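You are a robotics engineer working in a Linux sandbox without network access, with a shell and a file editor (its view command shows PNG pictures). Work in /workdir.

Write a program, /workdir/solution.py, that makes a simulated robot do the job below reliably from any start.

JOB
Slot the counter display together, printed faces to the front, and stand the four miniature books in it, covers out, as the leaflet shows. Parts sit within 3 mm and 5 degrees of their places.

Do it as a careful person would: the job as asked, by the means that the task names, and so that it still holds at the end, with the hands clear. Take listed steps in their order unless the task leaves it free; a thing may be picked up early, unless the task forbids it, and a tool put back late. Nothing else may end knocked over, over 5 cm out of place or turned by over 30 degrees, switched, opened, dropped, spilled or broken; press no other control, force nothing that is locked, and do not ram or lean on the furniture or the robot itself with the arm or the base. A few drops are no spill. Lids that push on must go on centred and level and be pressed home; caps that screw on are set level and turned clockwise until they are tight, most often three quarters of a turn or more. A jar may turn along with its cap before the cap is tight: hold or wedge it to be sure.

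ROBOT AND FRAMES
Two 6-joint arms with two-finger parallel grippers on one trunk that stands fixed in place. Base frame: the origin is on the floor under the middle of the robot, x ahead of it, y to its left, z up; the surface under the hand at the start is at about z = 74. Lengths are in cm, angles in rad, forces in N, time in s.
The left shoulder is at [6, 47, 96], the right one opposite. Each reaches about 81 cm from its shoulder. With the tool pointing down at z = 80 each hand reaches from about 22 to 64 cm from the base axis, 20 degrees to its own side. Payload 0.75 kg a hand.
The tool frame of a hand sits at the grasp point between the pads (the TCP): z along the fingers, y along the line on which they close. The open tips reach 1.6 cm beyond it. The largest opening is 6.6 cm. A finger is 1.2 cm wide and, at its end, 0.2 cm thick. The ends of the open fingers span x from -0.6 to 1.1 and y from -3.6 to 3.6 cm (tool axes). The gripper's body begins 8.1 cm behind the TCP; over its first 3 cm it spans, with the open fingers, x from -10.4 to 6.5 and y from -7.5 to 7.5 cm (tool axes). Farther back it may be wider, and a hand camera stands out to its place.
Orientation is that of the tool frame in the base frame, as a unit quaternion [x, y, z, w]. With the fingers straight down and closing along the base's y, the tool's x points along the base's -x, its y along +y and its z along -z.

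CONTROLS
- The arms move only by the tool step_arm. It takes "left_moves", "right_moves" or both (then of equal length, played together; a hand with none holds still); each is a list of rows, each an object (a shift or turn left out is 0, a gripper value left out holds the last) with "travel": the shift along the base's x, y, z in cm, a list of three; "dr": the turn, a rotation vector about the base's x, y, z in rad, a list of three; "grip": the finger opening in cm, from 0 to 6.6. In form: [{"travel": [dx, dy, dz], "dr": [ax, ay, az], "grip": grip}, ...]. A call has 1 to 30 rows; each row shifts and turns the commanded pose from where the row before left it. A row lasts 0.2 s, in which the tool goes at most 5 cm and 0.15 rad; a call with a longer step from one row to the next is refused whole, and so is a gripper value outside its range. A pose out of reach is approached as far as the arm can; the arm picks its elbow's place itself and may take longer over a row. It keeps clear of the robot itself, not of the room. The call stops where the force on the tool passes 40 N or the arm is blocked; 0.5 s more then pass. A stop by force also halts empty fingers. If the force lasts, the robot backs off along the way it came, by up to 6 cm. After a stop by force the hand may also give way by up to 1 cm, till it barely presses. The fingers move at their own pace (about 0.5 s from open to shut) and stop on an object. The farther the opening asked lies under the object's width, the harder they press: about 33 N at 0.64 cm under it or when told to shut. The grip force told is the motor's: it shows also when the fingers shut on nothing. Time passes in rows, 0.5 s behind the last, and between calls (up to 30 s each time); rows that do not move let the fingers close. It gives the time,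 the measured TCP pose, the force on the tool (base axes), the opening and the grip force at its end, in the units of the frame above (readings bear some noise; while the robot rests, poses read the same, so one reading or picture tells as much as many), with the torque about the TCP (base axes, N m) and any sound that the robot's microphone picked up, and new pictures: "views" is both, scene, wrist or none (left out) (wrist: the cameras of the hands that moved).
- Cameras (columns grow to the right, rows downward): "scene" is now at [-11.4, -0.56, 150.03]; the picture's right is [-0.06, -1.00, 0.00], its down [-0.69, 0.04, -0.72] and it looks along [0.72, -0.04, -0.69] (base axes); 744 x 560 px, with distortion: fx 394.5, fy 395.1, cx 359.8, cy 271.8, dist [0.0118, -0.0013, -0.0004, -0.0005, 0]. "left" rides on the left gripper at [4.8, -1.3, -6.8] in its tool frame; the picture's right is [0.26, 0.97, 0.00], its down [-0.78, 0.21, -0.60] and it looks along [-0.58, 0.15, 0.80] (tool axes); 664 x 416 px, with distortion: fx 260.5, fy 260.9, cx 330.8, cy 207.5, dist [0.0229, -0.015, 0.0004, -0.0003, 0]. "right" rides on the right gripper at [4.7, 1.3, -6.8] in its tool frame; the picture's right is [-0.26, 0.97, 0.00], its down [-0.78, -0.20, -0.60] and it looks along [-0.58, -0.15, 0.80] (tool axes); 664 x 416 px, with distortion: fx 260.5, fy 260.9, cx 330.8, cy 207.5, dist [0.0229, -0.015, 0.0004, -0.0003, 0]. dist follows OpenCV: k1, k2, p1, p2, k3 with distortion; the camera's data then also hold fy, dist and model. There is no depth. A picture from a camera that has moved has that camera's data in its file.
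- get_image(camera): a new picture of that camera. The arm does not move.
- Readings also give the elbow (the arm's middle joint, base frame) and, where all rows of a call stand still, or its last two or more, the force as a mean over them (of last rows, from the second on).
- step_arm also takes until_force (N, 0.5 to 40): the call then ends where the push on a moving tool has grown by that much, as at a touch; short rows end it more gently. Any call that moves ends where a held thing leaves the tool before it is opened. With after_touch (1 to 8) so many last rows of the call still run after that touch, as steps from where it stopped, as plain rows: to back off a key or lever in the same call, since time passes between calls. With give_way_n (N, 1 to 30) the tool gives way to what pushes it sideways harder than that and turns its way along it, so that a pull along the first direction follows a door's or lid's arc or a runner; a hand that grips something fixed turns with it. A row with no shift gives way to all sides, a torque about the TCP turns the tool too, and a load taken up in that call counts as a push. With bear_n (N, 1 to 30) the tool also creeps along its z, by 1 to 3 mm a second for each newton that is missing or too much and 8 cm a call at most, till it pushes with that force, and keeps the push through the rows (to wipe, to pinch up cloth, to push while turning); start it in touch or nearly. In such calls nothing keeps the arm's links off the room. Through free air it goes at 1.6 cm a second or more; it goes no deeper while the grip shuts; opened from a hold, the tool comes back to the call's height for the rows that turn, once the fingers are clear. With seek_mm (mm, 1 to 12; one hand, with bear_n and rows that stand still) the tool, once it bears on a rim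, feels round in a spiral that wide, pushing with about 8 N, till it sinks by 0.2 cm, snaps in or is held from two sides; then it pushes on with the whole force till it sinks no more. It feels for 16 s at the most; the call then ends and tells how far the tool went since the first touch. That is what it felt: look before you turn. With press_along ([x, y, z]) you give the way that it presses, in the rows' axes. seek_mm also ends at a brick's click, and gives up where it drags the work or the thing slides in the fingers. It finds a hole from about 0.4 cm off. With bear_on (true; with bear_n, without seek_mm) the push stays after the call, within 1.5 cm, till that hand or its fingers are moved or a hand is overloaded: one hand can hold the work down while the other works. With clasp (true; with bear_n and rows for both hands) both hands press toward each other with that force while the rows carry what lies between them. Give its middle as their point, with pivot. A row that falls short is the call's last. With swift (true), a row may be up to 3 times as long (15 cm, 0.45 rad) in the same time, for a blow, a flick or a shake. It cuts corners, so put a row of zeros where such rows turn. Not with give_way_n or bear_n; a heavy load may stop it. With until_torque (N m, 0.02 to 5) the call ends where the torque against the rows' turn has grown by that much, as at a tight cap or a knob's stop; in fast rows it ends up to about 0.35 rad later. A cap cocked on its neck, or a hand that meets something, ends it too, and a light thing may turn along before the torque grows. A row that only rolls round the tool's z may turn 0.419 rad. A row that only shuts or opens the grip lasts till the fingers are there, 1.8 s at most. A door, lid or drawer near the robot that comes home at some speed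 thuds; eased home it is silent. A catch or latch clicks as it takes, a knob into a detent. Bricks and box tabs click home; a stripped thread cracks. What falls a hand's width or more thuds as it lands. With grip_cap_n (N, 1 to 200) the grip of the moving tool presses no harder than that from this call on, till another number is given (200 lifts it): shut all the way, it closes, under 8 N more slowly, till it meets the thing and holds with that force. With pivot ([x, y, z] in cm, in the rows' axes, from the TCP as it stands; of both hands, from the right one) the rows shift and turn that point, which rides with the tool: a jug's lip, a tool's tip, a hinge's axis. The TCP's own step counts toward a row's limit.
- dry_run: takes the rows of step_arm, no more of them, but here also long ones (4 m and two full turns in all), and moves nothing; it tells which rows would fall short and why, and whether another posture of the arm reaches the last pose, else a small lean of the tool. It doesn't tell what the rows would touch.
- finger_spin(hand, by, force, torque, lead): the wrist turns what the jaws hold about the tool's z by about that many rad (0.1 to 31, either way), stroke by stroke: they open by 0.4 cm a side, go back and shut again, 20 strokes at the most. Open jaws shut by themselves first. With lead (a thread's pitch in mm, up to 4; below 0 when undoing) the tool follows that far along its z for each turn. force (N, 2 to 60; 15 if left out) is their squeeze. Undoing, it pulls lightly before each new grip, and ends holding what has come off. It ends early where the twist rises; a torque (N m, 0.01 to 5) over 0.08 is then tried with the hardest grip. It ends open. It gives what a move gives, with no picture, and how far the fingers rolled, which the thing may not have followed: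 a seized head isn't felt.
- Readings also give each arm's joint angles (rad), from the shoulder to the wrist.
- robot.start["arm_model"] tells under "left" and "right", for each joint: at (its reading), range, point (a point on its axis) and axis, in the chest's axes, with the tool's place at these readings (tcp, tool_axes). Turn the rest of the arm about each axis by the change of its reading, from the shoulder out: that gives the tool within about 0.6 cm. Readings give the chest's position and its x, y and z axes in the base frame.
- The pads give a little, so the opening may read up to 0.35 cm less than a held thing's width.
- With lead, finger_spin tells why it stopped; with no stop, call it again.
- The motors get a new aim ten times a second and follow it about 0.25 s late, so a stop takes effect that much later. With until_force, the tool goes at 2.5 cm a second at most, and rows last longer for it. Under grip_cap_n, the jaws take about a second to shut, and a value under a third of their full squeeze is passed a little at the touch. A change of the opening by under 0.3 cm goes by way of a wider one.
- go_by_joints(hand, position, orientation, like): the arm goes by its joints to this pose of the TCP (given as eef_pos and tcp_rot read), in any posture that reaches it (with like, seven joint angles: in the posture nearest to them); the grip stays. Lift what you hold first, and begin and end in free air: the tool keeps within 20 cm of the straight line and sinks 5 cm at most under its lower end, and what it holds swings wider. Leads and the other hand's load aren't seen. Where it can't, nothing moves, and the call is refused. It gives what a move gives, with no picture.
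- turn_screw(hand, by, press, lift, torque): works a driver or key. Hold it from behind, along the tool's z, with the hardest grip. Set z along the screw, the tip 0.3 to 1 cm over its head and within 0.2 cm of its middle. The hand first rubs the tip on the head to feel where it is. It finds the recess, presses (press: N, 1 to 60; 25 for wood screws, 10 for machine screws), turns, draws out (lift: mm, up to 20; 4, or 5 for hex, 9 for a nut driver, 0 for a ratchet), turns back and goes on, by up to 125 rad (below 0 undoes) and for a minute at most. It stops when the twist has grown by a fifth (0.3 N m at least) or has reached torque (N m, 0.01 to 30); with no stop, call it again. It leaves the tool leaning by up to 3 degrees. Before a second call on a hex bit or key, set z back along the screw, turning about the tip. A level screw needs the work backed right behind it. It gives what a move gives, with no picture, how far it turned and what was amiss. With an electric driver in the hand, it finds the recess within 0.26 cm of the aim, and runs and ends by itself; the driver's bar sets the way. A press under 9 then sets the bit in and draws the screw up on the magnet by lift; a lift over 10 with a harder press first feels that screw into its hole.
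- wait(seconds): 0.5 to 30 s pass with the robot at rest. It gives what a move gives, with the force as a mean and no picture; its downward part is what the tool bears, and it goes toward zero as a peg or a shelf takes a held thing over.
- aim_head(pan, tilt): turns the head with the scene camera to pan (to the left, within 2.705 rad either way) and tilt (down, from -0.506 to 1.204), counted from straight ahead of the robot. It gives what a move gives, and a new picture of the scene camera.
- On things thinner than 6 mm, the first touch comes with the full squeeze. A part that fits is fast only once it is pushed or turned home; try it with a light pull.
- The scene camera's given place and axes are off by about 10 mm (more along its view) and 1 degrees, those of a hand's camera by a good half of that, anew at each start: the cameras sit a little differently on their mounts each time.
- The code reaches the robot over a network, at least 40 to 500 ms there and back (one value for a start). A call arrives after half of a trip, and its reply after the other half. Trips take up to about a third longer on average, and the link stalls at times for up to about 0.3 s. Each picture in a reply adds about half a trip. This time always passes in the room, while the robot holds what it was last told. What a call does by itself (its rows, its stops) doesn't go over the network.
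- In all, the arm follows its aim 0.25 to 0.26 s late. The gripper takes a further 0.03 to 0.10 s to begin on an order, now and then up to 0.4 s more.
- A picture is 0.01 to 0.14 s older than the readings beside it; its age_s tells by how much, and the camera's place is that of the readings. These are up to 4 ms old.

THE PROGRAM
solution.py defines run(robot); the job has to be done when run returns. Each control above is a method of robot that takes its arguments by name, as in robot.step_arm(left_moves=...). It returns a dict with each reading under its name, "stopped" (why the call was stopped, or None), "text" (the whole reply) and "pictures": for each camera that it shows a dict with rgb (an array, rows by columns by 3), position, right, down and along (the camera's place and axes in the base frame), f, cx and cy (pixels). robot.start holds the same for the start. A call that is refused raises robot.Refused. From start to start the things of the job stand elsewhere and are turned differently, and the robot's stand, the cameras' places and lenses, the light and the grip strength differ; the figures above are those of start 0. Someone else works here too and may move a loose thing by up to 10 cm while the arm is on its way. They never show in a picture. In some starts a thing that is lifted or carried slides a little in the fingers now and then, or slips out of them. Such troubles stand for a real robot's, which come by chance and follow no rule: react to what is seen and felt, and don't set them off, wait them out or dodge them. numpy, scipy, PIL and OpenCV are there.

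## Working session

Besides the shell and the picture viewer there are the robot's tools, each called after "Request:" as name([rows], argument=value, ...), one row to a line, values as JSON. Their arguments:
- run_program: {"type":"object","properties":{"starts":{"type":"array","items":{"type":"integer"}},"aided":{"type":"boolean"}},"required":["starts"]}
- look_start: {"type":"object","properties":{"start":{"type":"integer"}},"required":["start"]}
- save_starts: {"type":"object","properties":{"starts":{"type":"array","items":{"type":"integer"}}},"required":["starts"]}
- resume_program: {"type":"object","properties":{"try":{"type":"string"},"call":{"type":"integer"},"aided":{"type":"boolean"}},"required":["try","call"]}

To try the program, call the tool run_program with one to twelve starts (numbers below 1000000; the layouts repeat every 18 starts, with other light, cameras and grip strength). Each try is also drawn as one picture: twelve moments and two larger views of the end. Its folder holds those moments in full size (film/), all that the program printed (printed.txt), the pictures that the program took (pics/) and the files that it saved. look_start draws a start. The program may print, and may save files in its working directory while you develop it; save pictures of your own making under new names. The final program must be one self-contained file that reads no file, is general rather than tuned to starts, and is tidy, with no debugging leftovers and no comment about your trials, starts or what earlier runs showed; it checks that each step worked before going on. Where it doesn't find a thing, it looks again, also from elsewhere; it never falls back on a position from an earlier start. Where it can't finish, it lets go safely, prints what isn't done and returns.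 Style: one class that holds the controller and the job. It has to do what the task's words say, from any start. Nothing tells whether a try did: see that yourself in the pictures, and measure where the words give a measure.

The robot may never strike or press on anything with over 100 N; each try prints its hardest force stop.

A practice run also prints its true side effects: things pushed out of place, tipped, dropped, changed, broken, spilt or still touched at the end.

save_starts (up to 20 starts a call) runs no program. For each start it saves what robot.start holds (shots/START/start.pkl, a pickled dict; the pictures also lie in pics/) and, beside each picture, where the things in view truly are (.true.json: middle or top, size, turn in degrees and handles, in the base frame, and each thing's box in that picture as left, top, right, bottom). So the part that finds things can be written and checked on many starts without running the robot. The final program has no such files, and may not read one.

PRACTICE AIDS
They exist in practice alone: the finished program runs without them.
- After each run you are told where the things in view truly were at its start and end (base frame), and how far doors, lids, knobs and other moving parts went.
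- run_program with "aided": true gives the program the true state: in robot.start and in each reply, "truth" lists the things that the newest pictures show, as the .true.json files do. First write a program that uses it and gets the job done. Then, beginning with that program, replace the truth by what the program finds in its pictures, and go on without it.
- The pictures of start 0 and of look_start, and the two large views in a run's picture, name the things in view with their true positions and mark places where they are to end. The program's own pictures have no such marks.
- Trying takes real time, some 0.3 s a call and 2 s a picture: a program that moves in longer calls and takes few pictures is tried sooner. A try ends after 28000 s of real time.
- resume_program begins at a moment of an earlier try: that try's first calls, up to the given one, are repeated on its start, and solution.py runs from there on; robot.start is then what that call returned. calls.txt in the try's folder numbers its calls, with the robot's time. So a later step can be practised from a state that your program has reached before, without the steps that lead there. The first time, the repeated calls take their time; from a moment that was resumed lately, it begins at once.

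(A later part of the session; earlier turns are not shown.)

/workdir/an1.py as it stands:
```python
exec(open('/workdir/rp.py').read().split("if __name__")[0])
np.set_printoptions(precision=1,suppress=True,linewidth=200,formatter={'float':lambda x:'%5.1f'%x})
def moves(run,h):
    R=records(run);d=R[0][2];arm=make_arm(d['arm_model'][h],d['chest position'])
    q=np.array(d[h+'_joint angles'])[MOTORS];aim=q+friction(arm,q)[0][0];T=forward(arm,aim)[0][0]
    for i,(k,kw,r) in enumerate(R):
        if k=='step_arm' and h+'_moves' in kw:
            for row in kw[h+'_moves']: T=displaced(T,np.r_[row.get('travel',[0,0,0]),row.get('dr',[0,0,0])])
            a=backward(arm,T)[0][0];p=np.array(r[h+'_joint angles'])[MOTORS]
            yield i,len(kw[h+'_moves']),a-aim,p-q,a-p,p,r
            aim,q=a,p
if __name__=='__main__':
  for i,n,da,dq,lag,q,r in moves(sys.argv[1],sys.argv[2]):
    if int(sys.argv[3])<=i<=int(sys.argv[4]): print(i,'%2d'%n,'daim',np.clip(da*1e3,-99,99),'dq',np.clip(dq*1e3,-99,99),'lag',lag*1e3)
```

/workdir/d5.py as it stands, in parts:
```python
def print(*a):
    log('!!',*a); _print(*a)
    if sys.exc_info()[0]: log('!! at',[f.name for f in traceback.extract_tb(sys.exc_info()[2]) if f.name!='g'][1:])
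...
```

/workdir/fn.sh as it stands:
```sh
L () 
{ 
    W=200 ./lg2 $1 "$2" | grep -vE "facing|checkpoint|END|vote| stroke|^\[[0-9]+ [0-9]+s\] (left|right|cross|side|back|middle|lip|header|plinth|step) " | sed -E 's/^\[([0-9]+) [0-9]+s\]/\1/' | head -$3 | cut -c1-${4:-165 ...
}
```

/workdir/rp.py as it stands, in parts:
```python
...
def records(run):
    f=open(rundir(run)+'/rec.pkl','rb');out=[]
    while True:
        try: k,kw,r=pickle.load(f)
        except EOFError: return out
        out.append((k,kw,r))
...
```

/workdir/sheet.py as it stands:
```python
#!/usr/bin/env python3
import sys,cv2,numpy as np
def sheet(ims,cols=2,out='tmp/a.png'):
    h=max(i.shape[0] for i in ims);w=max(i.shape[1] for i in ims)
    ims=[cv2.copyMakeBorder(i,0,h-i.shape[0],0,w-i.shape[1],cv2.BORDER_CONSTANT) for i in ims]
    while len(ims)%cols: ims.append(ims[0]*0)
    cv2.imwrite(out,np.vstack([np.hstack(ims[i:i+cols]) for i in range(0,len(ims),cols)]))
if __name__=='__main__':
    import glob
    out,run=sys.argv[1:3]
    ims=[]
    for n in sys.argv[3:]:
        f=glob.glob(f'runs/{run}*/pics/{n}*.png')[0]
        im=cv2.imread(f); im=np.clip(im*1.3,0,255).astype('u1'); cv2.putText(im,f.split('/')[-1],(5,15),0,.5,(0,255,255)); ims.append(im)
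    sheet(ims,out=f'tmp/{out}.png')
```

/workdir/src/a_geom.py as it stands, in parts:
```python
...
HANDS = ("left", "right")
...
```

View /workdir/tmp/a.png

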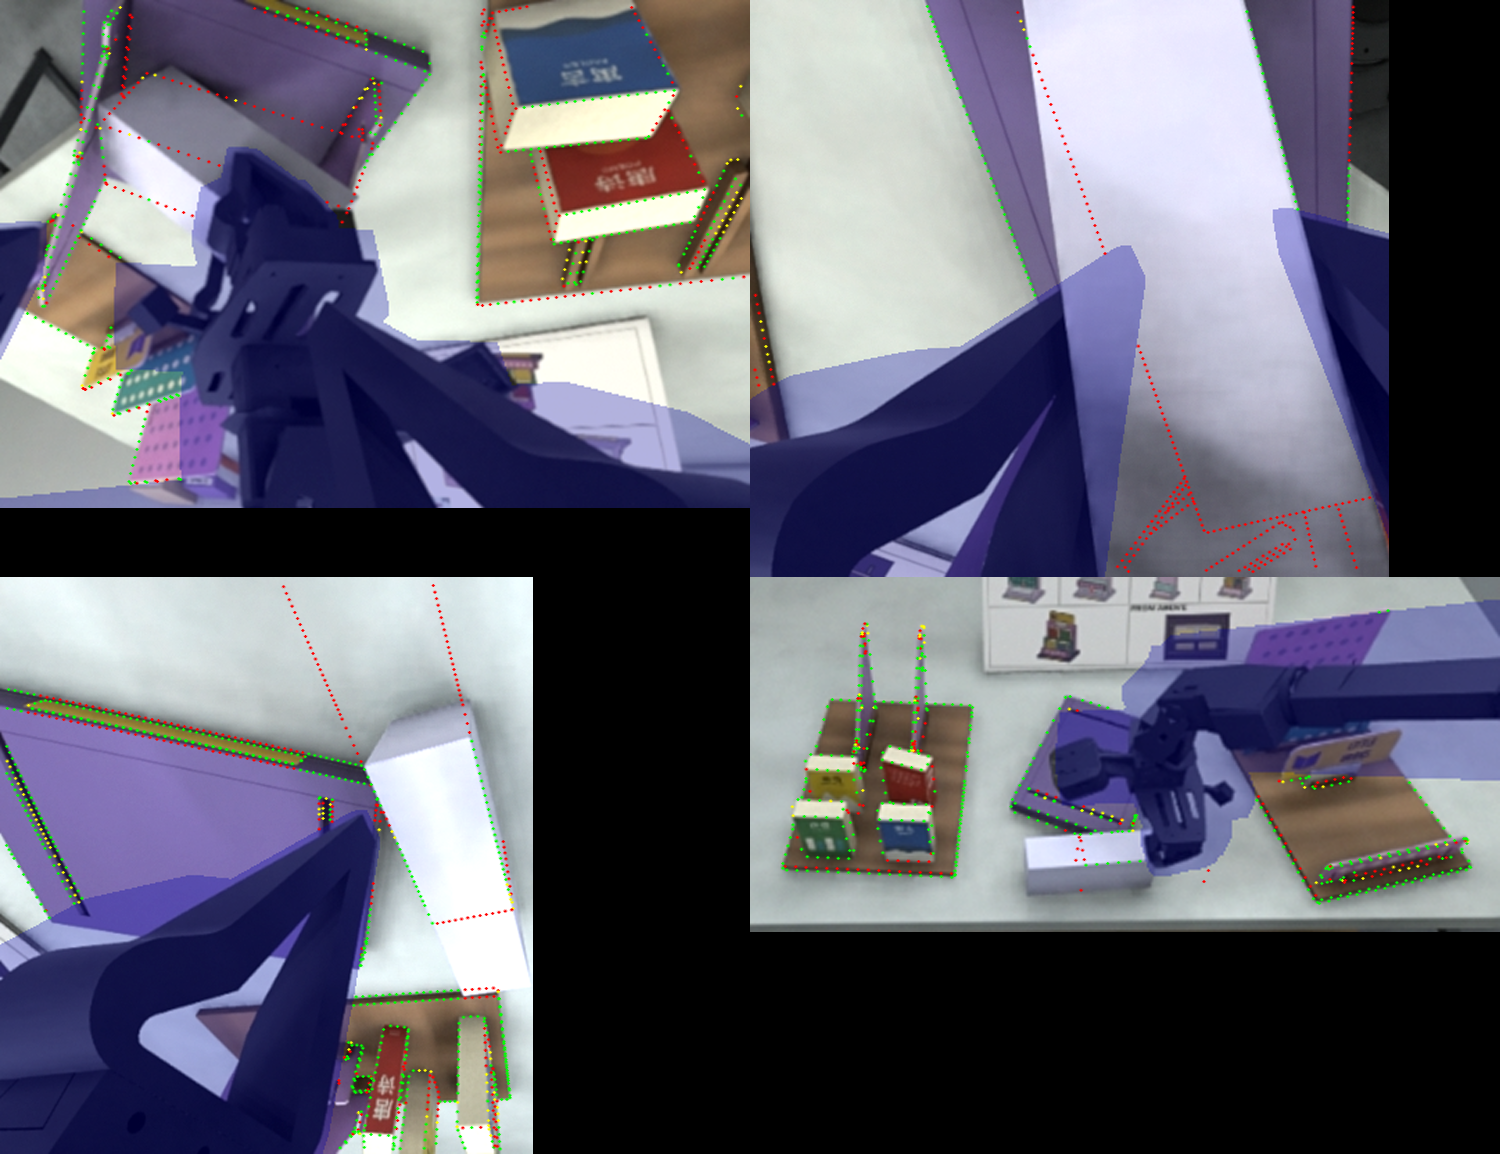

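```bash
cd /workdir && python3 an1.py 021_start21 right 0 250 | awk '{print}' | sed -E 's/daim.*lag/lag/' | tr '\n' ' ' | sed -E 's/  */ /g' | fold -w 220 | head -30; python3 - <<'E'
__name__='x'
exec(open('/workdir/rp.py').read())
R=records('021_start21')
for i,(k,kw,r) in enumerate(R):
    ks=[x for x in r if not x.startswith(('left_','right_','chest','head')) and x not in('time','text','pictures','stopped','truth','arm_model')]
    if ks and i>0: print(i,k,[(x,str(r[x])[:150]) for x in ks])
E
```

```text
3 4 lag [ 1.8 -24.3 -5.7 -1.1 10.4 3.9] 5 13 lag [ -1.2 -24.1 -1.3 6.3 1.3 2.2] 11 12 lag [ 3.6 -8.3 -19.7 -1.4 5.8 1.8] 15 12 lag [-11.2 -18.7 -3.8 14.5 9.5 -9.5] 19 25 lag [ 6.3 -7.2 -17.1 -6.2 6.6 15.4] 22 9 lag [ 4.2
 -6.0 -6.0 -0.3 6.5 6.1] 25 19 lag [ 2.1 -8.4 -6.4 -3.3 10.2 0.1] 26 1 lag [ 2.1 -8.4 -6.4 -3.3 10.2 2.1] 27 6 lag [ 1.9 -36.2 -18.1 -1.8 14.3 5.3] 28 30 lag [ 0.8 -32.8 -6.1 -5.2 13.4 -3.1] 29 22 lag [ -7.3 -8.8 -3.9 6.
9 7.1 -13.9] 32 8 lag [ 1.2 -11.0 -1.1 -0.7 4.6 4.9] 33 15 lag [ -1.5 -9.0 -0.9 7.4 7.5 -7.7] 34 1 lag [ -1.5 -20.2 -8.8 2.4 9.0 1.3] 35 1 lag [ -1.5 -20.2 -8.8 5.4 14.0 -6.7] 36 7 lag [ 2.0 -31.8 -14.9 3.0 15.5 1.8] 37 
19 lag [ 4.1 -14.0 -11.7 7.1 6.1 6.6] 40 10 lag [ -2.5 -15.3 -2.5 1.3 6.1 -2.6] 43 16 lag [ 0.8 -10.9 -11.0 1.3 0.5 2.4] 44 1 lag [ 0.8 -12.9 -7.0 3.3 -2.5 2.4] 45 30 lag [ -1.5 -19.5 -8.4 4.0 1.1 42.9] 46 19 lag [ 3.6 -
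47.9 -8.2 0.0 6.4 26.5] 47 1 lag [ 0.8 -31.2 -15.5 -1.6 13.9 4.4] 48 1 lag [ 0.8 -30.2 -15.5 -3.6 11.9 6.4] 49 7 lag [ -0.1 -57.1 3.0 -5.3 -0.8 3.6] 52 28 lag [ 20.4 -45.8 21.9 -20.6 -5.0 -66.4] 84 17 lag [ 32.1 -29.4 -1
.6 -75.8 -8.3 55.2] 152 11 lag [ 1.7 -29.7 8.5 10.1 -12.4 -52.9] 155 9 lag [ -2.1 -32.9 19.7 20.3 -12.6 -66.3] 158 20 lag [ -0.1 -32.4 19.5 17.9 -15.5 -67.7] 159 1 lag [ -0.1 -32.4 18.5 17.9 -15.5 -65.7] 160 6 lag [ 2.6 
-50.4 6.6 14.2 -8.1 -55.8] 161 30 lag [ 13.5 -16.0 2.9 -22.3 -1.0 -27.8] 162 1 lag [ 13.2 -13.6 -3.2 -24.0 4.4 -25.6] 166 8 lag [ 12.7 -15.3 -2.2 -22.9 1.5 -28.6] 167 9 lag [ 15.3 -29.2 -5.0 -21.6 4.7 -37.3] 168 9 lag [ 
15.5 -14.7 -4.5 -22.1 -0.3 -33.4] 169 9 lag [ 15.3 -30.6 1.2 -23.7 -7.2 -33.4] 172 9 lag [ 14.0 -30.6 -4.0 -21.8 3.0 -33.8] 173 9 lag [ 16.0 -30.6 -0.8 -21.8 -0.4 -33.8] 174 9 lag [ 14.0 -28.6 -2.1 -21.8 2.5 -35.8] 175 9
 lag [ 16.0 -30.6 2.3 -21.8 -0.7 -35.8] 178 9 lag [ 14.1 -22.0 0.9 -20.0 8.5 -34.2] 179 10 lag [ 19.0 -32.9 3.8 -23.6 -4.9 -30.2] 180 9 lag [ 19.0 -32.9 -4.9 -20.6 6.3 -32.2] 181 10 lag [ 19.0 -30.9 -2.0 -22.6 -0.6 -32.2
] 184 16 lag [ 19.0 -32.9 2.0 -24.6 -2.0 -27.7] 187 20 lag [ 21.4 -15.4 -3.1 -26.4 7.0 -21.9] 188 8 lag [ 17.5 -21.1 6.4 -25.1 -0.9 -23.3] 189 9 lag [ 17.5 -24.2 11.1 -25.1 -2.6 -18.3] 190 9 lag [ 17.5 -21.0 5.5 -25.1 1.
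3 -20.3] 191 9 lag [ 17.5 -26.0 10.8 -25.1 -0.1 -23.3] 194 10 lag [ 21.7 -24.3 9.1 -27.3 1.1 -16.6] 195 9 lag [ 21.6 -22.8 5.8 -25.2 2.4 -14.3] 196 9 lag [ 22.4 -25.7 12.2 -28.7 -1.8 -14.6] 197 9 lag [ 19.6 -25.6 6.9 -25
.2 2.1 -19.3] 200 9 lag [ 19.7 -24.9 10.0 -24.4 -2.9 -19.6] 201 9 lag [ 18.7 -26.0 11.5 -27.6 -3.2 -17.2] 202 9 lag [ 18.7 -26.5 11.5 -25.6 -2.1 -17.2] 203 9 lag [ 18.7 -29.0 17.1 -24.6 -5.4 -17.2] 206 13 lag [ 21.8 -24.
7 10.5 -25.9 -5.1 -9.6] 209 14 lag [ 22.1 -29.2 18.8 -25.0 -10.2 -10.6] 212 1 lag [ 13.4 -42.7 8.7 -20.0 -4.0 -14.6] 213 1 lag [ 17.4 -42.7 14.7 -25.0 -9.0 -14.6] 214 6 lag [ 15.9 -53.0 -9.3 -26.0 8.4 -8.7] 217 3 lag [ 1
9.3 -23.5 -7.1 -21.7 1.9 -20.6] 220 9 lag [ 16.2 -29.8 12.1 -25.0 -10.9 -13.3] 223 19 lag [ 19.8 -28.4 15.4 -24.1 -9.3 -18.6] 224 1 lag [ 19.8 -28.4 15.4 -24.1 -6.3 -18.6] 225 6 lag [ 14.1 -55.2 -4.7 -22.4 2.6 -16.0] 228
 9 lag [ 19.1 -27.6 12.9 -23.5 -7.8 -14.9] 229 9 lag [ 21.1 -29.8 20.6 -24.4 -15.2 -12.6] 230 9 lag [ 19.1 -24.6 9.6 -23.5 -4.2 -14.9] 231 9 lag [ 20.1 -25.4 13.8 -24.4 -9.2 -12.6] 234 9 lag [ 18.9 -32.6 21.1 -25.0 -12.0
 -13.6] 235 10 lag [ 19.7 -25.7 9.8 -24.6 -5.3 -14.6] 236 9 lag [ 20.5 -27.7 14.6 -23.2 -10.8 -15.5] 237 9 lag [ 21.7 -31.8 21.9 -24.6 -16.8 -9.6] 240 9 lag [ 20.4 -25.8 12.4 -23.3 -9.3 -10.6] 241 9 lag [ 20.8 -30.7 19.9
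 -23.8 -9.5 -8.6] 242 9 lag [ 22.0 -27.7 12.5 -25.2 -9.0 -9.6] 243 9 lag [ 24.3 -31.2 16.9 -24.9 -8.5 -7.6] 246 14 lag [ 23.5 -25.9 15.6 -24.0 -8.1 -11.6] 249 1 lag [ 13.4 -44.9 9.9 -22.0 -8.4 -7.6] 250 1 lag [ 20.4 -44.
9 9.9 -27.0 -8.4 -7.6] 2 step_arm [("left joints allow a turn about the tool's z of", '[4.014, -2.094]')]
3 step_arm [("right joints allow a turn about the tool's z of", '[2.793, -3.316]')]
4 step_arm [("left joints allow a turn about the tool's z of", '[1.745, -4.363]')]
5 step_arm [("right joints allow a turn about the tool's z of", '[4.363, -1.745]')]
6 get_image [('taken', '')]
7 get_image [('taken', '')]
8 get_image [('taken', '')]
9 get_image [('taken', '')]
10 get_image [('taken', '')]
11 step_arm [("right joints allow a turn about the tool's z of", '[3.84, -2.269]')]
12 get_image [('taken', '')]
13 get_image [('taken', '')]
15 step_arm [("right joints allow a turn about the tool's z of", '[4.363, -1.745]')]
16 get_image [('taken', '')]
17 get_image [('taken', '')]
18 get_image [('taken', '')]
19 step_arm [("right joints allow a turn about the tool's z of", '[0.524, -5.411]')]
20 get_image [('taken', '')]
21 get_image [('taken', '')]
22 step_arm [("right joints allow a turn about the tool's z of", '[0.524, -5.411]')]
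23 get_image [('taken', '')]
24 get_image [('taken', '')]
25 step_arm [("right joints allow a turn about the tool's z of", '[0.524, -5.411]')]
26 step_arm [("right joints allow a turn about the tool's z of", '[0.524, -5.411]')]
27 step_arm [("right joints allow a turn about the tool's z of", '[0.524, -5.411]')]
28 step_arm [("right joints allow a turn about the tool's z of", '[2.793, -3.142]')]
29 step_arm [("right joints allow a turn about the tool's z of", '[4.712, -1.222]')]
30 get_image [('taken', '')]
31 get_image [('taken', '')]
32 step_arm [("right joints allow a turn about the tool's z of", '[4.712, -1.396]')]
33 step_arm [("right joints allow a turn about the tool's z of", '[4.712, -1.396]')]
34 step_arm [("right joints allow a turn about the tool's z of", '[4.712, -1.396]')]
35 step_arm [("right joints allow a turn about the tool's z of", '[4.712, -1.396]')]
36 step_arm [("right joints allow a turn about the tool's z of", '[4.712, -1.396]')]
37 step_arm [("right joints allow a turn about the tool's z of", '[3.316, -2.618]')]
38 get_image [('taken', '')]
39 get_image [('taken', '')]
40 step_arm [("right joints allow a turn about the tool's z of", '[3.316, -2.618]')]
41 get_image [('taken', '')]
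42 get_image [('taken', '')]
43 step_arm [("right joints allow a turn about the tool's z of", '[3.316, -2.618]')]
44 step_arm [("right joints allow a turn about the tool's z of", '[3.316, -2.618]')]
45 step_arm [("right joints allow a turn about the tool's z of", '[2.094, -4.014]')]
46 step_arm [("right joints allow a turn about the tool's z of", '[1.396, -4.712]')]
47 step_arm [("right joints allow a turn about the tool's z of", '[1.396, -4.538]')]
48 step_arm [("right joints allow a turn about the tool's z of", '[1.396, -4.538]')]
49 step_arm [("right joints allow a turn about the tool's z of", '[1.396, -4.538]')]
50 get_image [('taken', '')]
51 get_image [('taken', '')]
52 step_arm [("right joints allow a turn about the tool's z of", '[2.967, 0.0]')]
53 step_arm [("left joints allow a turn about the tool's z of", '[3.84, -2.094]')]
54 get_image [('taken', '')]
55 get_image [('taken', '')]
56 step_arm [("left joints allow a turn about the tool's z of", '[3.84, -2.094]')]
57 get_image [('taken', '')]
58 get_image [('taken', '')]
59 step_arm [("left joints allow a turn about the tool's z of", '[3.84, -2.094]')]
60 step_arm [("left joints allow a turn about the tool's z of", '[3.84, -2.094]')]
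61 step_arm [("left joints allow a turn about the tool's z of", '[3.84, -2.094]')]
62 step_arm [("left joints allow a turn about the tool's z of", '[3.316, -2.793]')]
63 get_image [('taken', '')]
64 get_image [('taken', '')]
65 step_arm [("left joints allow a turn about the tool's z of", '[3.316, -2.793]')]
66 get_image [('taken', '')]
67 get_image [('taken', '')]
68 step_arm [("left joints allow a turn about the tool's z of", '[3.316, -2.793]')]
69 get_image [('taken', '')]
70 get_image [('taken', '')]
71 step_arm [("left joints allow a turn about the tool's z of", '[3.316, -2.793]')]
72 step_arm [("left joints allow a turn about the tool's z of", '[3.316, -2.793]')]
73 get_image [('taken', '')]
74 get_image [('taken', '')]
75 step_arm [("left joints allow a turn about the tool's z of", '[3.316, -2.618]')]
76 step_arm [("left joints allow a turn about the tool's z of", '[3.316, -2.618]')]
77 get_image [('taken', '')]
78 get_image [('taken', '')]
79 step_arm [("left joints allow a turn about the tool's z of", '[3.316, -2.618]')]
80 step_arm [("left joints allow a turn about the tool's z of", '[3.316, -2.618]')]
81 step_arm [("left joints allow a turn about the tool's z of", '[3.316, -2.618]')]
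82 get_image [('taken', '')]
83 get_image [('taken', '')]
84 step_arm [("right joints allow a turn about the tool's z of", '[3.316, -2.793]')]
85 step_arm [("left joints allow a turn about the tool's z of", '[4.538, -1.396]')]
86 get_image [('taken', '')]
87 get_image [('taken', '')]
88 step_arm [("left joints allow a turn about the tool's z of", '[4.712, -1.396]')]
89 get_image [('taken', '')]
90 get_image [('taken', '')]
91 step_arm [("left joints allow a turn about the tool's z of", '[4.712, -1.396]')]
92 step_arm [("left joints allow a turn about the tool's z of", '[4.712, -1.396]')]
93 step_arm [("left joints allow a turn about the tool's z of", '[4.538, -1.396]')]
94 step_arm [("left joints allow a turn about the tool's z of", '[3.84, -2.094]')]
95 step_arm [("left joints allow a turn about the tool's z of", '[4.014, -2.094]')]
96 get_image [('taken', '')]
97 get_image [('taken', '')]
98 step_arm [("left joints allow a turn about the tool's z of", '[4.014, -1.92]')]
99 step_arm [("left joints allow a turn about the tool's z of", '[4.014, -1.92]')]
100 step_arm [("left joints allow a turn about the tool's z of", '[4.014, -1.92]')]
101 step_arm [("left joints allow a turn about the tool's z of", '[4.014, -1.92]')]
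102 get_image [('taken', '')]
103 get_image [('taken', '')]
104 step_arm [("left joints allow a turn about the tool's z of", '[4.014, -1.92]')]
105 step_arm [("left joints allow a turn about the tool's z of", '[4.014, -1.92]')]
106 get_image [('taken', '')]
107 get_image [('taken', '')]
108 step_arm [("left joints allow a turn about the tool's z of", '[4.014, -1.92]')]
109 get_image [('taken', '')]
110 get_image [('taken', '')]
111 step_arm [("left joints allow a turn about the tool's z of", '[4.189, -1.92]')]
112 step_arm [("left joints allow a turn about the tool's z of", '[4.189, -1.92]')]
113 get_image [('taken', '')]
114 get_image [('taken', '')]
115 step_arm [("left joints allow a turn about the tool's z of", '[4.189, -1.92]')]
116 step_arm [("left joints allow a turn about the tool's z of", '[4.189, -1.92]')]
117 step_arm [("left joints allow a turn about the tool's z of", '[4.189, -1.92]')]
118 step_arm [("left joints allow a turn about the tool's z of", '[4.189, -1.92]')]
119 get_image [('taken', '')]
120 get_image [('taken', '')]
121 step_arm [("left joints allow a turn about the tool's z of", '[4.189, -1.745]')]
122 step_arm [("left joints allow a turn about the tool's z of", '[4.189, -1.745]')]
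123 get_image [('taken', '')]
124 get_image [('taken', '')]
125 step_arm [("left joints allow a turn about the tool's z of", '[4.189, -1.745]')]
126 step_arm [("left joints allow a turn about the tool's z of", '[4.189, -1.745]')]
127 step_arm [("left joints allow a turn about the tool's z of", '[4.189, -1.745]')]
128 step_arm [("left joints allow a turn about the tool's z of", '[4.189, -1.745]')]
129 get_image [('taken', '')]
130 get_image [('taken', '')]
131 step_arm [("left joints allow a turn about the tool's z of", '[4.189, -1.745]')]
132 step_arm [("left joints allow a turn about the tool's z of", '[4.189, -1.745]')]
133 get_image [('taken', '')]
134 get_image [('taken', '')]
135 step_arm [("left joints allow a turn about the tool's z of", '[4.363, -1.745]')]
136 step_arm [("left joints allow a turn about the tool's z of", '[4.363, -1.745]')]
137 get_image [('taken', '')]
138 get_image [('taken', '')]
139 step_arm [("left joints allow a turn about the tool's z of", '[4.363, -1.745]')]
140 step_arm [("left joints allow a turn about the tool's z of", '[4.363, -1.745]')]
141 get_image [('taken', '')]
142 get_image [('taken', '')]
143 step_arm [("left joints allow a turn about the tool's z of", '[4.363, -1.571]')]
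144 get_image [('taken', '')]
145 get_image [('taken', '')]
146 step_arm [("left joints allow a turn about the tool's z of", '[4.363, -1.571]')]
147 step_arm [("left joints allow a turn about the tool's z of", '[4.363, -1.571]')]
148 step_arm [("left joints allow a turn about the tool's z of", '[4.538, -1.396]')]
149 get_image [('taken', '')]
150 get_image [('taken', '')]
151 step_arm [("left joints allow a turn about the tool's z of", '[3.491, -2.443]')]
152 step_arm [("right joints allow a turn about the tool's z of", '[4.712, -1.396]')]
153 get_image [('taken', '')]
154 get_image [('taken', '')]
155 step_arm [("right joints allow a turn about the tool's z of", '[4.712, -1.396]')]
156 get_image [('taken', '')]
157 get_image [('taken', '')]
158 step_arm [("right joints allow a turn about the tool's z of", '[4.712, -1.396]')]
159 step_arm [("right joints allow a turn about the tool's z of", '[4.712, -1.396]')]
160 step_arm [("right joints allow a turn about the tool's z of", '[4.538, -1.396]')]
161 step_arm [("right joints allow a turn about the tool's z of", '[2.967, -2.967]')]
162 step_arm [("right joints allow a turn about the tool's z of", '[2.967, -2.967]')]
163 step_arm [("left joints allow a turn about the tool's z of", '[3.316, -2.618]')]
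164 get_image [('taken', '')]
165 get_image [('taken', '')]
166 step_arm [("right joints allow a turn about the tool's z of", '[2.967, -3.142]')]
167 step_arm [("right joints allow a turn about the tool's z of", '[2.967, -3.142]')]
168 step_arm [("right joints allow a turn about the tool's z of", '[2.967, -3.142]')]
169 step_arm [("right joints allow a turn about the tool's z of", '[2.967, -3.142]')]
170 get_image [('taken', '')]
171 get_image [('taken', '')]
172 step_arm [("right joints allow a turn about the tool's z of", '[2.967, -3.142]')]
173 step_arm [("right joints allow a turn about the tool's z of", '[2.967, -3.142]')]
174 step_arm [("right joints allow a turn about the tool's z of", '[2.967, -3.142]')]
175 step_arm [("right joints allow a turn about the tool's z of", '[2.967, -3.142]')]
176 get_image [('taken', '')]
177 get_image [('taken', '')]
178 step_arm [("right joints allow a turn about the tool's z of", '[2.967, -3.142]')]
179 step_arm [("right joints allow a turn about the tool's z of", '[2.967, -3.142]')]
180 step_arm [("right joints allow a turn about the tool's z of", '[2.967, -3.142]')]
181 step_arm [("right joints allow a turn about the tool's z of", '[2.967, -3.142]')]
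182 get_image [('taken', '')]
183 get_image [('taken', '')]
184 step_arm [("right joints allow a turn about the tool's z of", '[2.967, -3.142]')]
185 get_image [('taken', '')]
186 get_image [('taken', '')]
187 step_arm [("right joints allow a turn about the tool's z of", '[2.967, -2.967]')]
188 step_arm [("right joints allow a turn about the tool's z of", '[2.967, -2.967]')]
189 step_arm [("right joints allow a turn about the tool's z of", '[2.967, -2.967]')]
190 step_arm [("right joints allow a turn about the tool's z of", '[2.967, -2.967]')]
191 step_arm [("right joints allow a turn about the tool's z of", '[2.967, -2.967]')]
192 get_image [('taken', '')]
193 get_image [('taken', '')]
194 step_arm [("right joints allow a turn about the tool's z of", '[2.967, -3.142]')]
195 step_arm [("right joints allow a turn about the tool's z of", '[2.967, -3.142]')]
196 step_arm [("right joints allow a turn about the tool's z of", '[2.967, -3.142]')]
197 step_arm [("right joints allow a turn about the tool's z of", '[2.967, -3.142]')]
198 get_image [('taken', '')]
199 get_image [('taken', '')]
200 step_arm [("right joints allow a turn about the tool's z of", '[2.967, -3.142]')]
201 step_arm [("right joints allow a turn about the tool's z of", '[2.967, -3.142]')]
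202 step_arm [("right joints allow a turn about the tool's z of", '[2.967, -3.142]')]
203 step_arm [("right joints allow a turn about the tool's z of", '[2.967, -3.142]')]
204 get_image [('taken', '')]
205 get_image [('taken', '')]
206 step_arm [("right joints allow a turn about the tool's z of", '[2.967, -3.142]')]
207 get_image [('taken', '')]
208 get_image [('taken', '')]
209 step_arm [("right joints allow a turn about the tool's z of", '[2.967, -3.142]')]
210 get_image [('taken', '')]
211 get_image [('taken', '')]
212 step_arm [("right joints allow a turn about the tool's z of", '[2.967, -3.142]')]
213 step_arm [("right joints allow a turn about the tool's z of", '[2.967, -3.142]')]
214 step_arm [("right joints allow a turn about the tool's z of", '[2.967, -3.142]')]
215 get_image [('taken', '')]
216 get_image [('taken', '')]
217 step_arm [("right joints allow a turn about the tool's z of", '[2.967, -3.142]')]
218 get_image [('taken', '')]
219 get_image [('taken', '')]
220 step_arm [("right joints allow a turn about the tool's z of", '[2.967, -2.967]')]
221 get_image [('taken', '')]
222 get_image [('taken', '')]
223 step_arm [("right joints allow a turn about the tool's z of", '[2.967, -3.142]')]
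224 step_arm [("right joints allow a turn about the tool's z of", '[2.967, -3.142]')]
225 step_arm [("right joints allow a turn about the tool's z of", '[2.967, -3.142]')]
226 get_image [('taken', '')]
227 get_image [('taken', '')]
228 step_arm [("right joints allow a turn about the tool's z of", '[2.967, -2.967]')]
229 step_arm [("right joints allow a turn about the tool's z of", '[2.967, -2.967]')]
230 step_arm [("right joints allow a turn about the tool's z of", '[2.967, -2.967]')]
231 step_arm [("right joints allow a turn about the tool's z of", '[2.967, -2.967]')]
232 get_image [('taken', '')]
233 get_image [('taken', '')]
234 step_arm [("right joints allow a turn about the tool's z of", '[2.967, -2.967]')]
235 step_arm [("right joints allow a turn about the tool's z of", '[2.967, -2.967]')]
236 step_arm [("right joints allow a turn about the tool's z of", '[2.967, -2.967]')]
237 step_arm [("right joints allow a turn about the tool's z of", '[2.967, -2.967]')]
238 get_image [('taken', '')]
239 get_image [('taken', '')]
240 step_arm [("right joints allow a turn about the tool's z of", '[2.967, -2.967]')]
241 step_arm [("right joints allow a turn about the tool's z of", '[2.967, -2.967]')]
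242 step_arm [("right joints allow a turn about the tool's z of", '[2.967, -2.967]')]
243 step_arm [("right joints allow a turn about the tool's z of", '[2.967, -2.967]')]
244 get_image [('taken', '')]
245 get_image [('taken', '')]
246 step_arm [("right joints allow a turn about the tool's z of", '[2.967, -2.967]')]
247 get_image [('taken', '')]
248 get_image [('taken', '')]
249 step_arm [("right joints allow a turn about the tool's z of", '[2.967, -2.967]')]
250 step_arm [("right joints allow a turn about the tool's z of", '[2.967, -2.967]')]
251 step_arm [("right joints allow a turn about the tool's z of", '[2.967, -2.967]')]
252 get_image [('taken', '')]
253 get_image [('taken', '')]
254 step_arm [("right joints allow a turn about the tool's z of", '[2.967, -2.967]')]
255 get_image [('taken', '')]
256 get_image [('taken', '')]
257 step_arm [("right joints allow a turn about the tool's z of", '[2.967, -2.967]')]
258 get_image [('taken', '')]
259 get_image [('taken', '')]
260 step_arm [("right joints allow a turn about the tool's z of", '[2.967, -2.967]')]
261 step_arm [("right joints allow a turn about the tool's z of", '[2.967, -2.967]')]
262 step_arm [("right joints allow a turn about the tool's z of", '[2.967, -2.967]')]
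263 step_arm [("right joints allow a turn about the tool's z of", '[2.967, -2.967]')]
264 step_arm [("right joints allow a turn about the tool's z of", '[2.967, -2.967]')]
265 step_arm [("right joints allow a turn about the tool's z of", '[2.967, -2.967]')]
266 step_arm [("right joints allow a turn about the tool's z of", '[2.967, -3.142]')]
267 step_arm [("left joints allow a turn about the tool's z of", '[1.571, -4.363]')]
269 get_image [('taken', '')]
270 get_image [('taken', '')]
271 get_image [('taken', '')]
273 get_image [('taken', '')]
274 get_image [('taken', '')]
275 get_image [('taken', '')]
277 get_image [('taken', '')]
278 get_image [('taken', '')]
279 get_image [('taken', '')]
281 get_image [('taken', '')]
282 get_image [('taken', '')]
283 get_image [('taken', '')]
285 get_image [('taken', '')]
286 get_image [('taken', '')]
287 get_image [('taken', '')]
289 get_image [('taken', '')]
290 get_image [('taken', '')]
291 get_image [('taken', '')]
292 get_image [('taken', '')]
```

```bash
cd /workdir && python3 - <<'E'
__name__='x'
exec(open('/workdir/rp.py').read())
R=records('021_start21')
print(R[52][2]['text'][:1500].replace('\n',' | ')[:900]); print(R[0][2]['arm_model']['right']['range'])
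# all odd keys over all recent runs
import collections
C=collections.Counter()
for d in sorted(glob.glob('/workdir/runs/02*')):
    for i,(k,kw,r) in enumerate(records(os.path.basename(d))):
        for x in r:
            if i and not x.startswith(('left_','right_','chest','head')) and 'allow a turn' not in x and x not in('time','text','pictures','stopped','truth','taken'): C[os.path.basename(d),x,str(r[x])[:80]]+=1
print(C)
E
python3 - <<'E'
exec(open('/workdir/an1.py').read().split("if __name__=='__main__'")[0])
for run in ('020_start6','021_start18','021_start19','021_start22'):
  for h in HANDS:
    L=np.array([lag for i,n,da,dq,lag,q,r in moves(run,h)])*1e3
    k=len(L)//4
    print(run,h,*[np.median(L[j*k:(j+1)*k],0).round().astype(int) for j in range(4)])
E
```

```text
time: 145.0 | left_eef_pos: [31.99, 38.01, 100.86] | left_tcp_rot: [0.492, 0.823, -0.142, 0.247] | left_force: [-0.2, -0.4, -0.4] | left_wrist_torque: [0.02, -0.01, 0.01] | left_finger_gap: 6.59 | left_finger_force: 0.0 | left_joint angles: [-0.026, -0.469, 0.0, 2.306, 0.576, 1.087, -1.321] | left_elbow: [-2.01, 46.8, 125.25] | right_eef_pos: [31.54, -8.24, 85.81] | right_tcp_rot: [0.745, -0.395, 0.511, -0.169] | right_force: [3.0, 5.4, -1.2] | right_wrist_torque: [0.06, 0.01, -0.5] | right_finger_gap: 6.58 | right_finger_force: 0.1 | right_joint angles: [1.389, 0.634, 0.0, 1.78, -1.281, 1.243, 0.028] | right_elbow: [9.92, -24.8, 116.55] | right joints allow a turn about the tool's z of: [2.967, 0.0] | chest position: [0.01, 0.0, 96.0] | chest axes: [[1.0, 0.0, 0.0], [0.0, 1.0, 0.0], [0.0, 0.0, 1.0]] | head pan, tilt: [-0.002, 0.85]
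[[-3.05433, 3.05433], [-1.81514, 1.22173], [0.0, 0.0], [0.03491, 3.10669], [-3.05433, 3.05433], [-1.8326, 2.19911], [-3.05433, 3.05433]]
Counter()
020_start6 left [ -3 -17   0   3  -7  -1] [ -1 -16  -4   0  -6  -1] [ -2 -19   6   1  -9  -3] [ -4 -24  11   1  -9  -8]
020_start6 right [ -1 -19  -4  -2   2   1] [ -2 -14 -17   3   6   0] [ -1  -8 -17   1  10   2] [  0 -12 -20  -1   9   2]
021_start18 left [  0 -17  -1   2  -5   1] [  2 -14   0   2  -8   3] [  3 -21  -3   1  -5   2] [  4  -8 -12   0   0   0]
021_start18 right [ -2 -11 -13   3   4  -1] [ -3  -2 -18   4  -1  -2] [ -2  -2 -17   1  12  -4] [ -5 -11 -18  -2   4  -3]
021_start19 left [ -3 -14  -5   2  -1  -3] [ -3 -18 -15   4   3  -7] [ -4 -13 -10  12  -4 -20] [-10 -13 -11  24  -2 -36]
021_start19 right [  0 -19 -10  -1   6  -1] [ 1 -7 -5 -2  4 -3] [  1 -13  -6   0   3  -4] [  2 -17 -22  -5  12  -2]
021_start22 left [ -2 -17 -10   0  -7  -4] [ -1 -14  -7   8  -1  -6] [ -1 -22   0  11  -6 -11] [ -1 -36  -2   8  -2  -7]
021_start22 right [  0  -8 -13  -3  10   0] [  0 -18 -11  -6   7   7] [ -5 -21  -6   0  -4   0] [ -4 -25   6   0  -6  -2]
```

```bash
cd /workdir && python3 - <<'E'
exec(open('/workdir/an1.py').read().split("if __name__=='__main__'")[0])
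print(' '.join('%d:%d/%d'%(i,lag[3]*1e3,lag[5]*1e3) for i,n,da,dq,lag,q,r in moves('021_start19','left') if abs(da).max()>.3))
R=records('021_start19')
row=R[[i for i,(k,kw,r) in enumerate(R) if 'left_moves' in kw][5]][1]; print(str(row)[:300])
E
. fn.sh; L 021_start18 "TAKE green" 22 | grep -v gap; python3 rp.py 021_start18 $(./lg2 021_start18 | grep -B1 "FREE.* green" | head -1 | sed -E 's/.*fit#([0-9]+).*/\1/')
```

```text
4:13/-10 11:-6/-2 20:6/15 27:11/-15 35:4/10 43:1/-7 53:3/-8 75:1/-2 84:-2/-7 109:9/-19 121:9/-8 143:23/-28 157:11/-17 224:10/-7 264:3/-10 296:9/-1 310:1/-3 359:6/1 362:4/-2 365:-13/0 370:-7/-1 379:13/-19 402:8/-19 411:18/-27 436:31/-44 445:12/-23 473:38/-56 482:17/-26 505:14/-20
{'left_moves': [{'travel': [-0.4047535434617018, -0.16549729804944135, 2.369368406549853], 'dr': [-0.0076502738991157775, -0.011006325937574507, -0.003729873147235698]}, {'travel': [-0.25664412267783376, 0.027903753378708984, 0.7048193113031687], 'dr': [0.0005934801165978139, -4.2871949900758105e-05
407 TAKE green cost 1.9 tilt 35
410 fit#92 left+scene green 92/0.83 moved [.02 0 -.01 0 .01 -.46] err [0 .2 -.01] .5 1.1s
413 fit#93 left+scene green 93/0.67 moved [-.01 -.01 0 .01 0 -.5] err [. .18 -.01] -.0 .9s
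414 THRUST l miss [-.01 -.11 -.05] rot [-.4 -.2 -.1]
420 fit#94 left+right green 108/0.88 right side 120/0.44 moved [-.1 .2 -.06 .06 .26 .81] err [.35 .14 -.05] .6 1.6s
423 fit#95 left+right green 103/0.68 middle 95/0.48 moved [.26 -.01 -.02 .06 -1.39 -.39] err [.19 .02 -.05] -.2 1.3s
427 fit#96 left+right green 102/0.66 middle 99/0.48 moved [.09 -.01 -.12 .05 -.51 -.18] err [.22 -.04 -.07] -.2 1.5s
427 LINED green ends [.15 -.1 3.01] [.15 -.13 3.04] lean -.1 mid [.13 -.11 3.03] true [-.14 -.16 3.1] yaw 0 tilt 1 Fz -.2
428 THRUST l miss [.06 .05 -.06] rot [-.2 -.2 .1]
430 fit#97 left+right green 99/0.65 middle 102/0.47 right side 118/0.50 moved [.07 0 .08 .05 -.38 -.04] err [.17 -.03 -.08] .2 1.5s
430 PUSHED to 2.20 green ends [.14 .05 2.2] [.14 .05 2.25] lean -.2 mid [.1 .06 2.22] true [-.21 .06 2.3] yaw 0 tilt 1 Fz .6
433 fit#98 left+right green 94/0.60 moved [.07 .03 .08 .11 -.22 -.05] err [.19 -.06 -.12] -.2 1.5s
433 LINED green ends [.09 0 .47] [.09 -.03 .48] lean -.0 mid [.08 -.01 .48] true [-.21 -.09 .6] yaw 0 tilt 2 Fz .9
434 THRUST l miss [-.02 .06 .06] rot [.3 0 -.2]
436 fit#99 left+right green 93/0.58 middle 98/0.47 left side 33/0.44 right side 137/0.49 moved [. -.14 .03 -.99 -.12 -.04] err [.16 .02 -.12] -.1 1.4s
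436 PUSHED to -.10 green ends [-.01 -.06 -.02] [-.01 -.09 -.01] lean -.7 mid [-.02 -.03 -.02] true [-.28 -.02 .1] yaw 0 tilt 2 Fz 2.5
441 fit#100 left+right green 99/0.67 middle 113/0.45 moved [-.26 -.01 -.02 0 .01 .77] err [.19 .09 .04] .6 1.6s
441 FREE fault .17 green ends [-.16 -.05 .02] [-.16 0 .06] lean -.6 mid [-.19 .02 .04] true [-.35 .06 -.] yaw 0 tilt 0 Fz -.9
442 TAKE blue cost 1.8 tilt 35
446 fit#101 left+scene blue 88/0.85 moved [.03 .2 -.01 0 .01 -.48] err [.27 .1 -.01] -.1 1.0s
```

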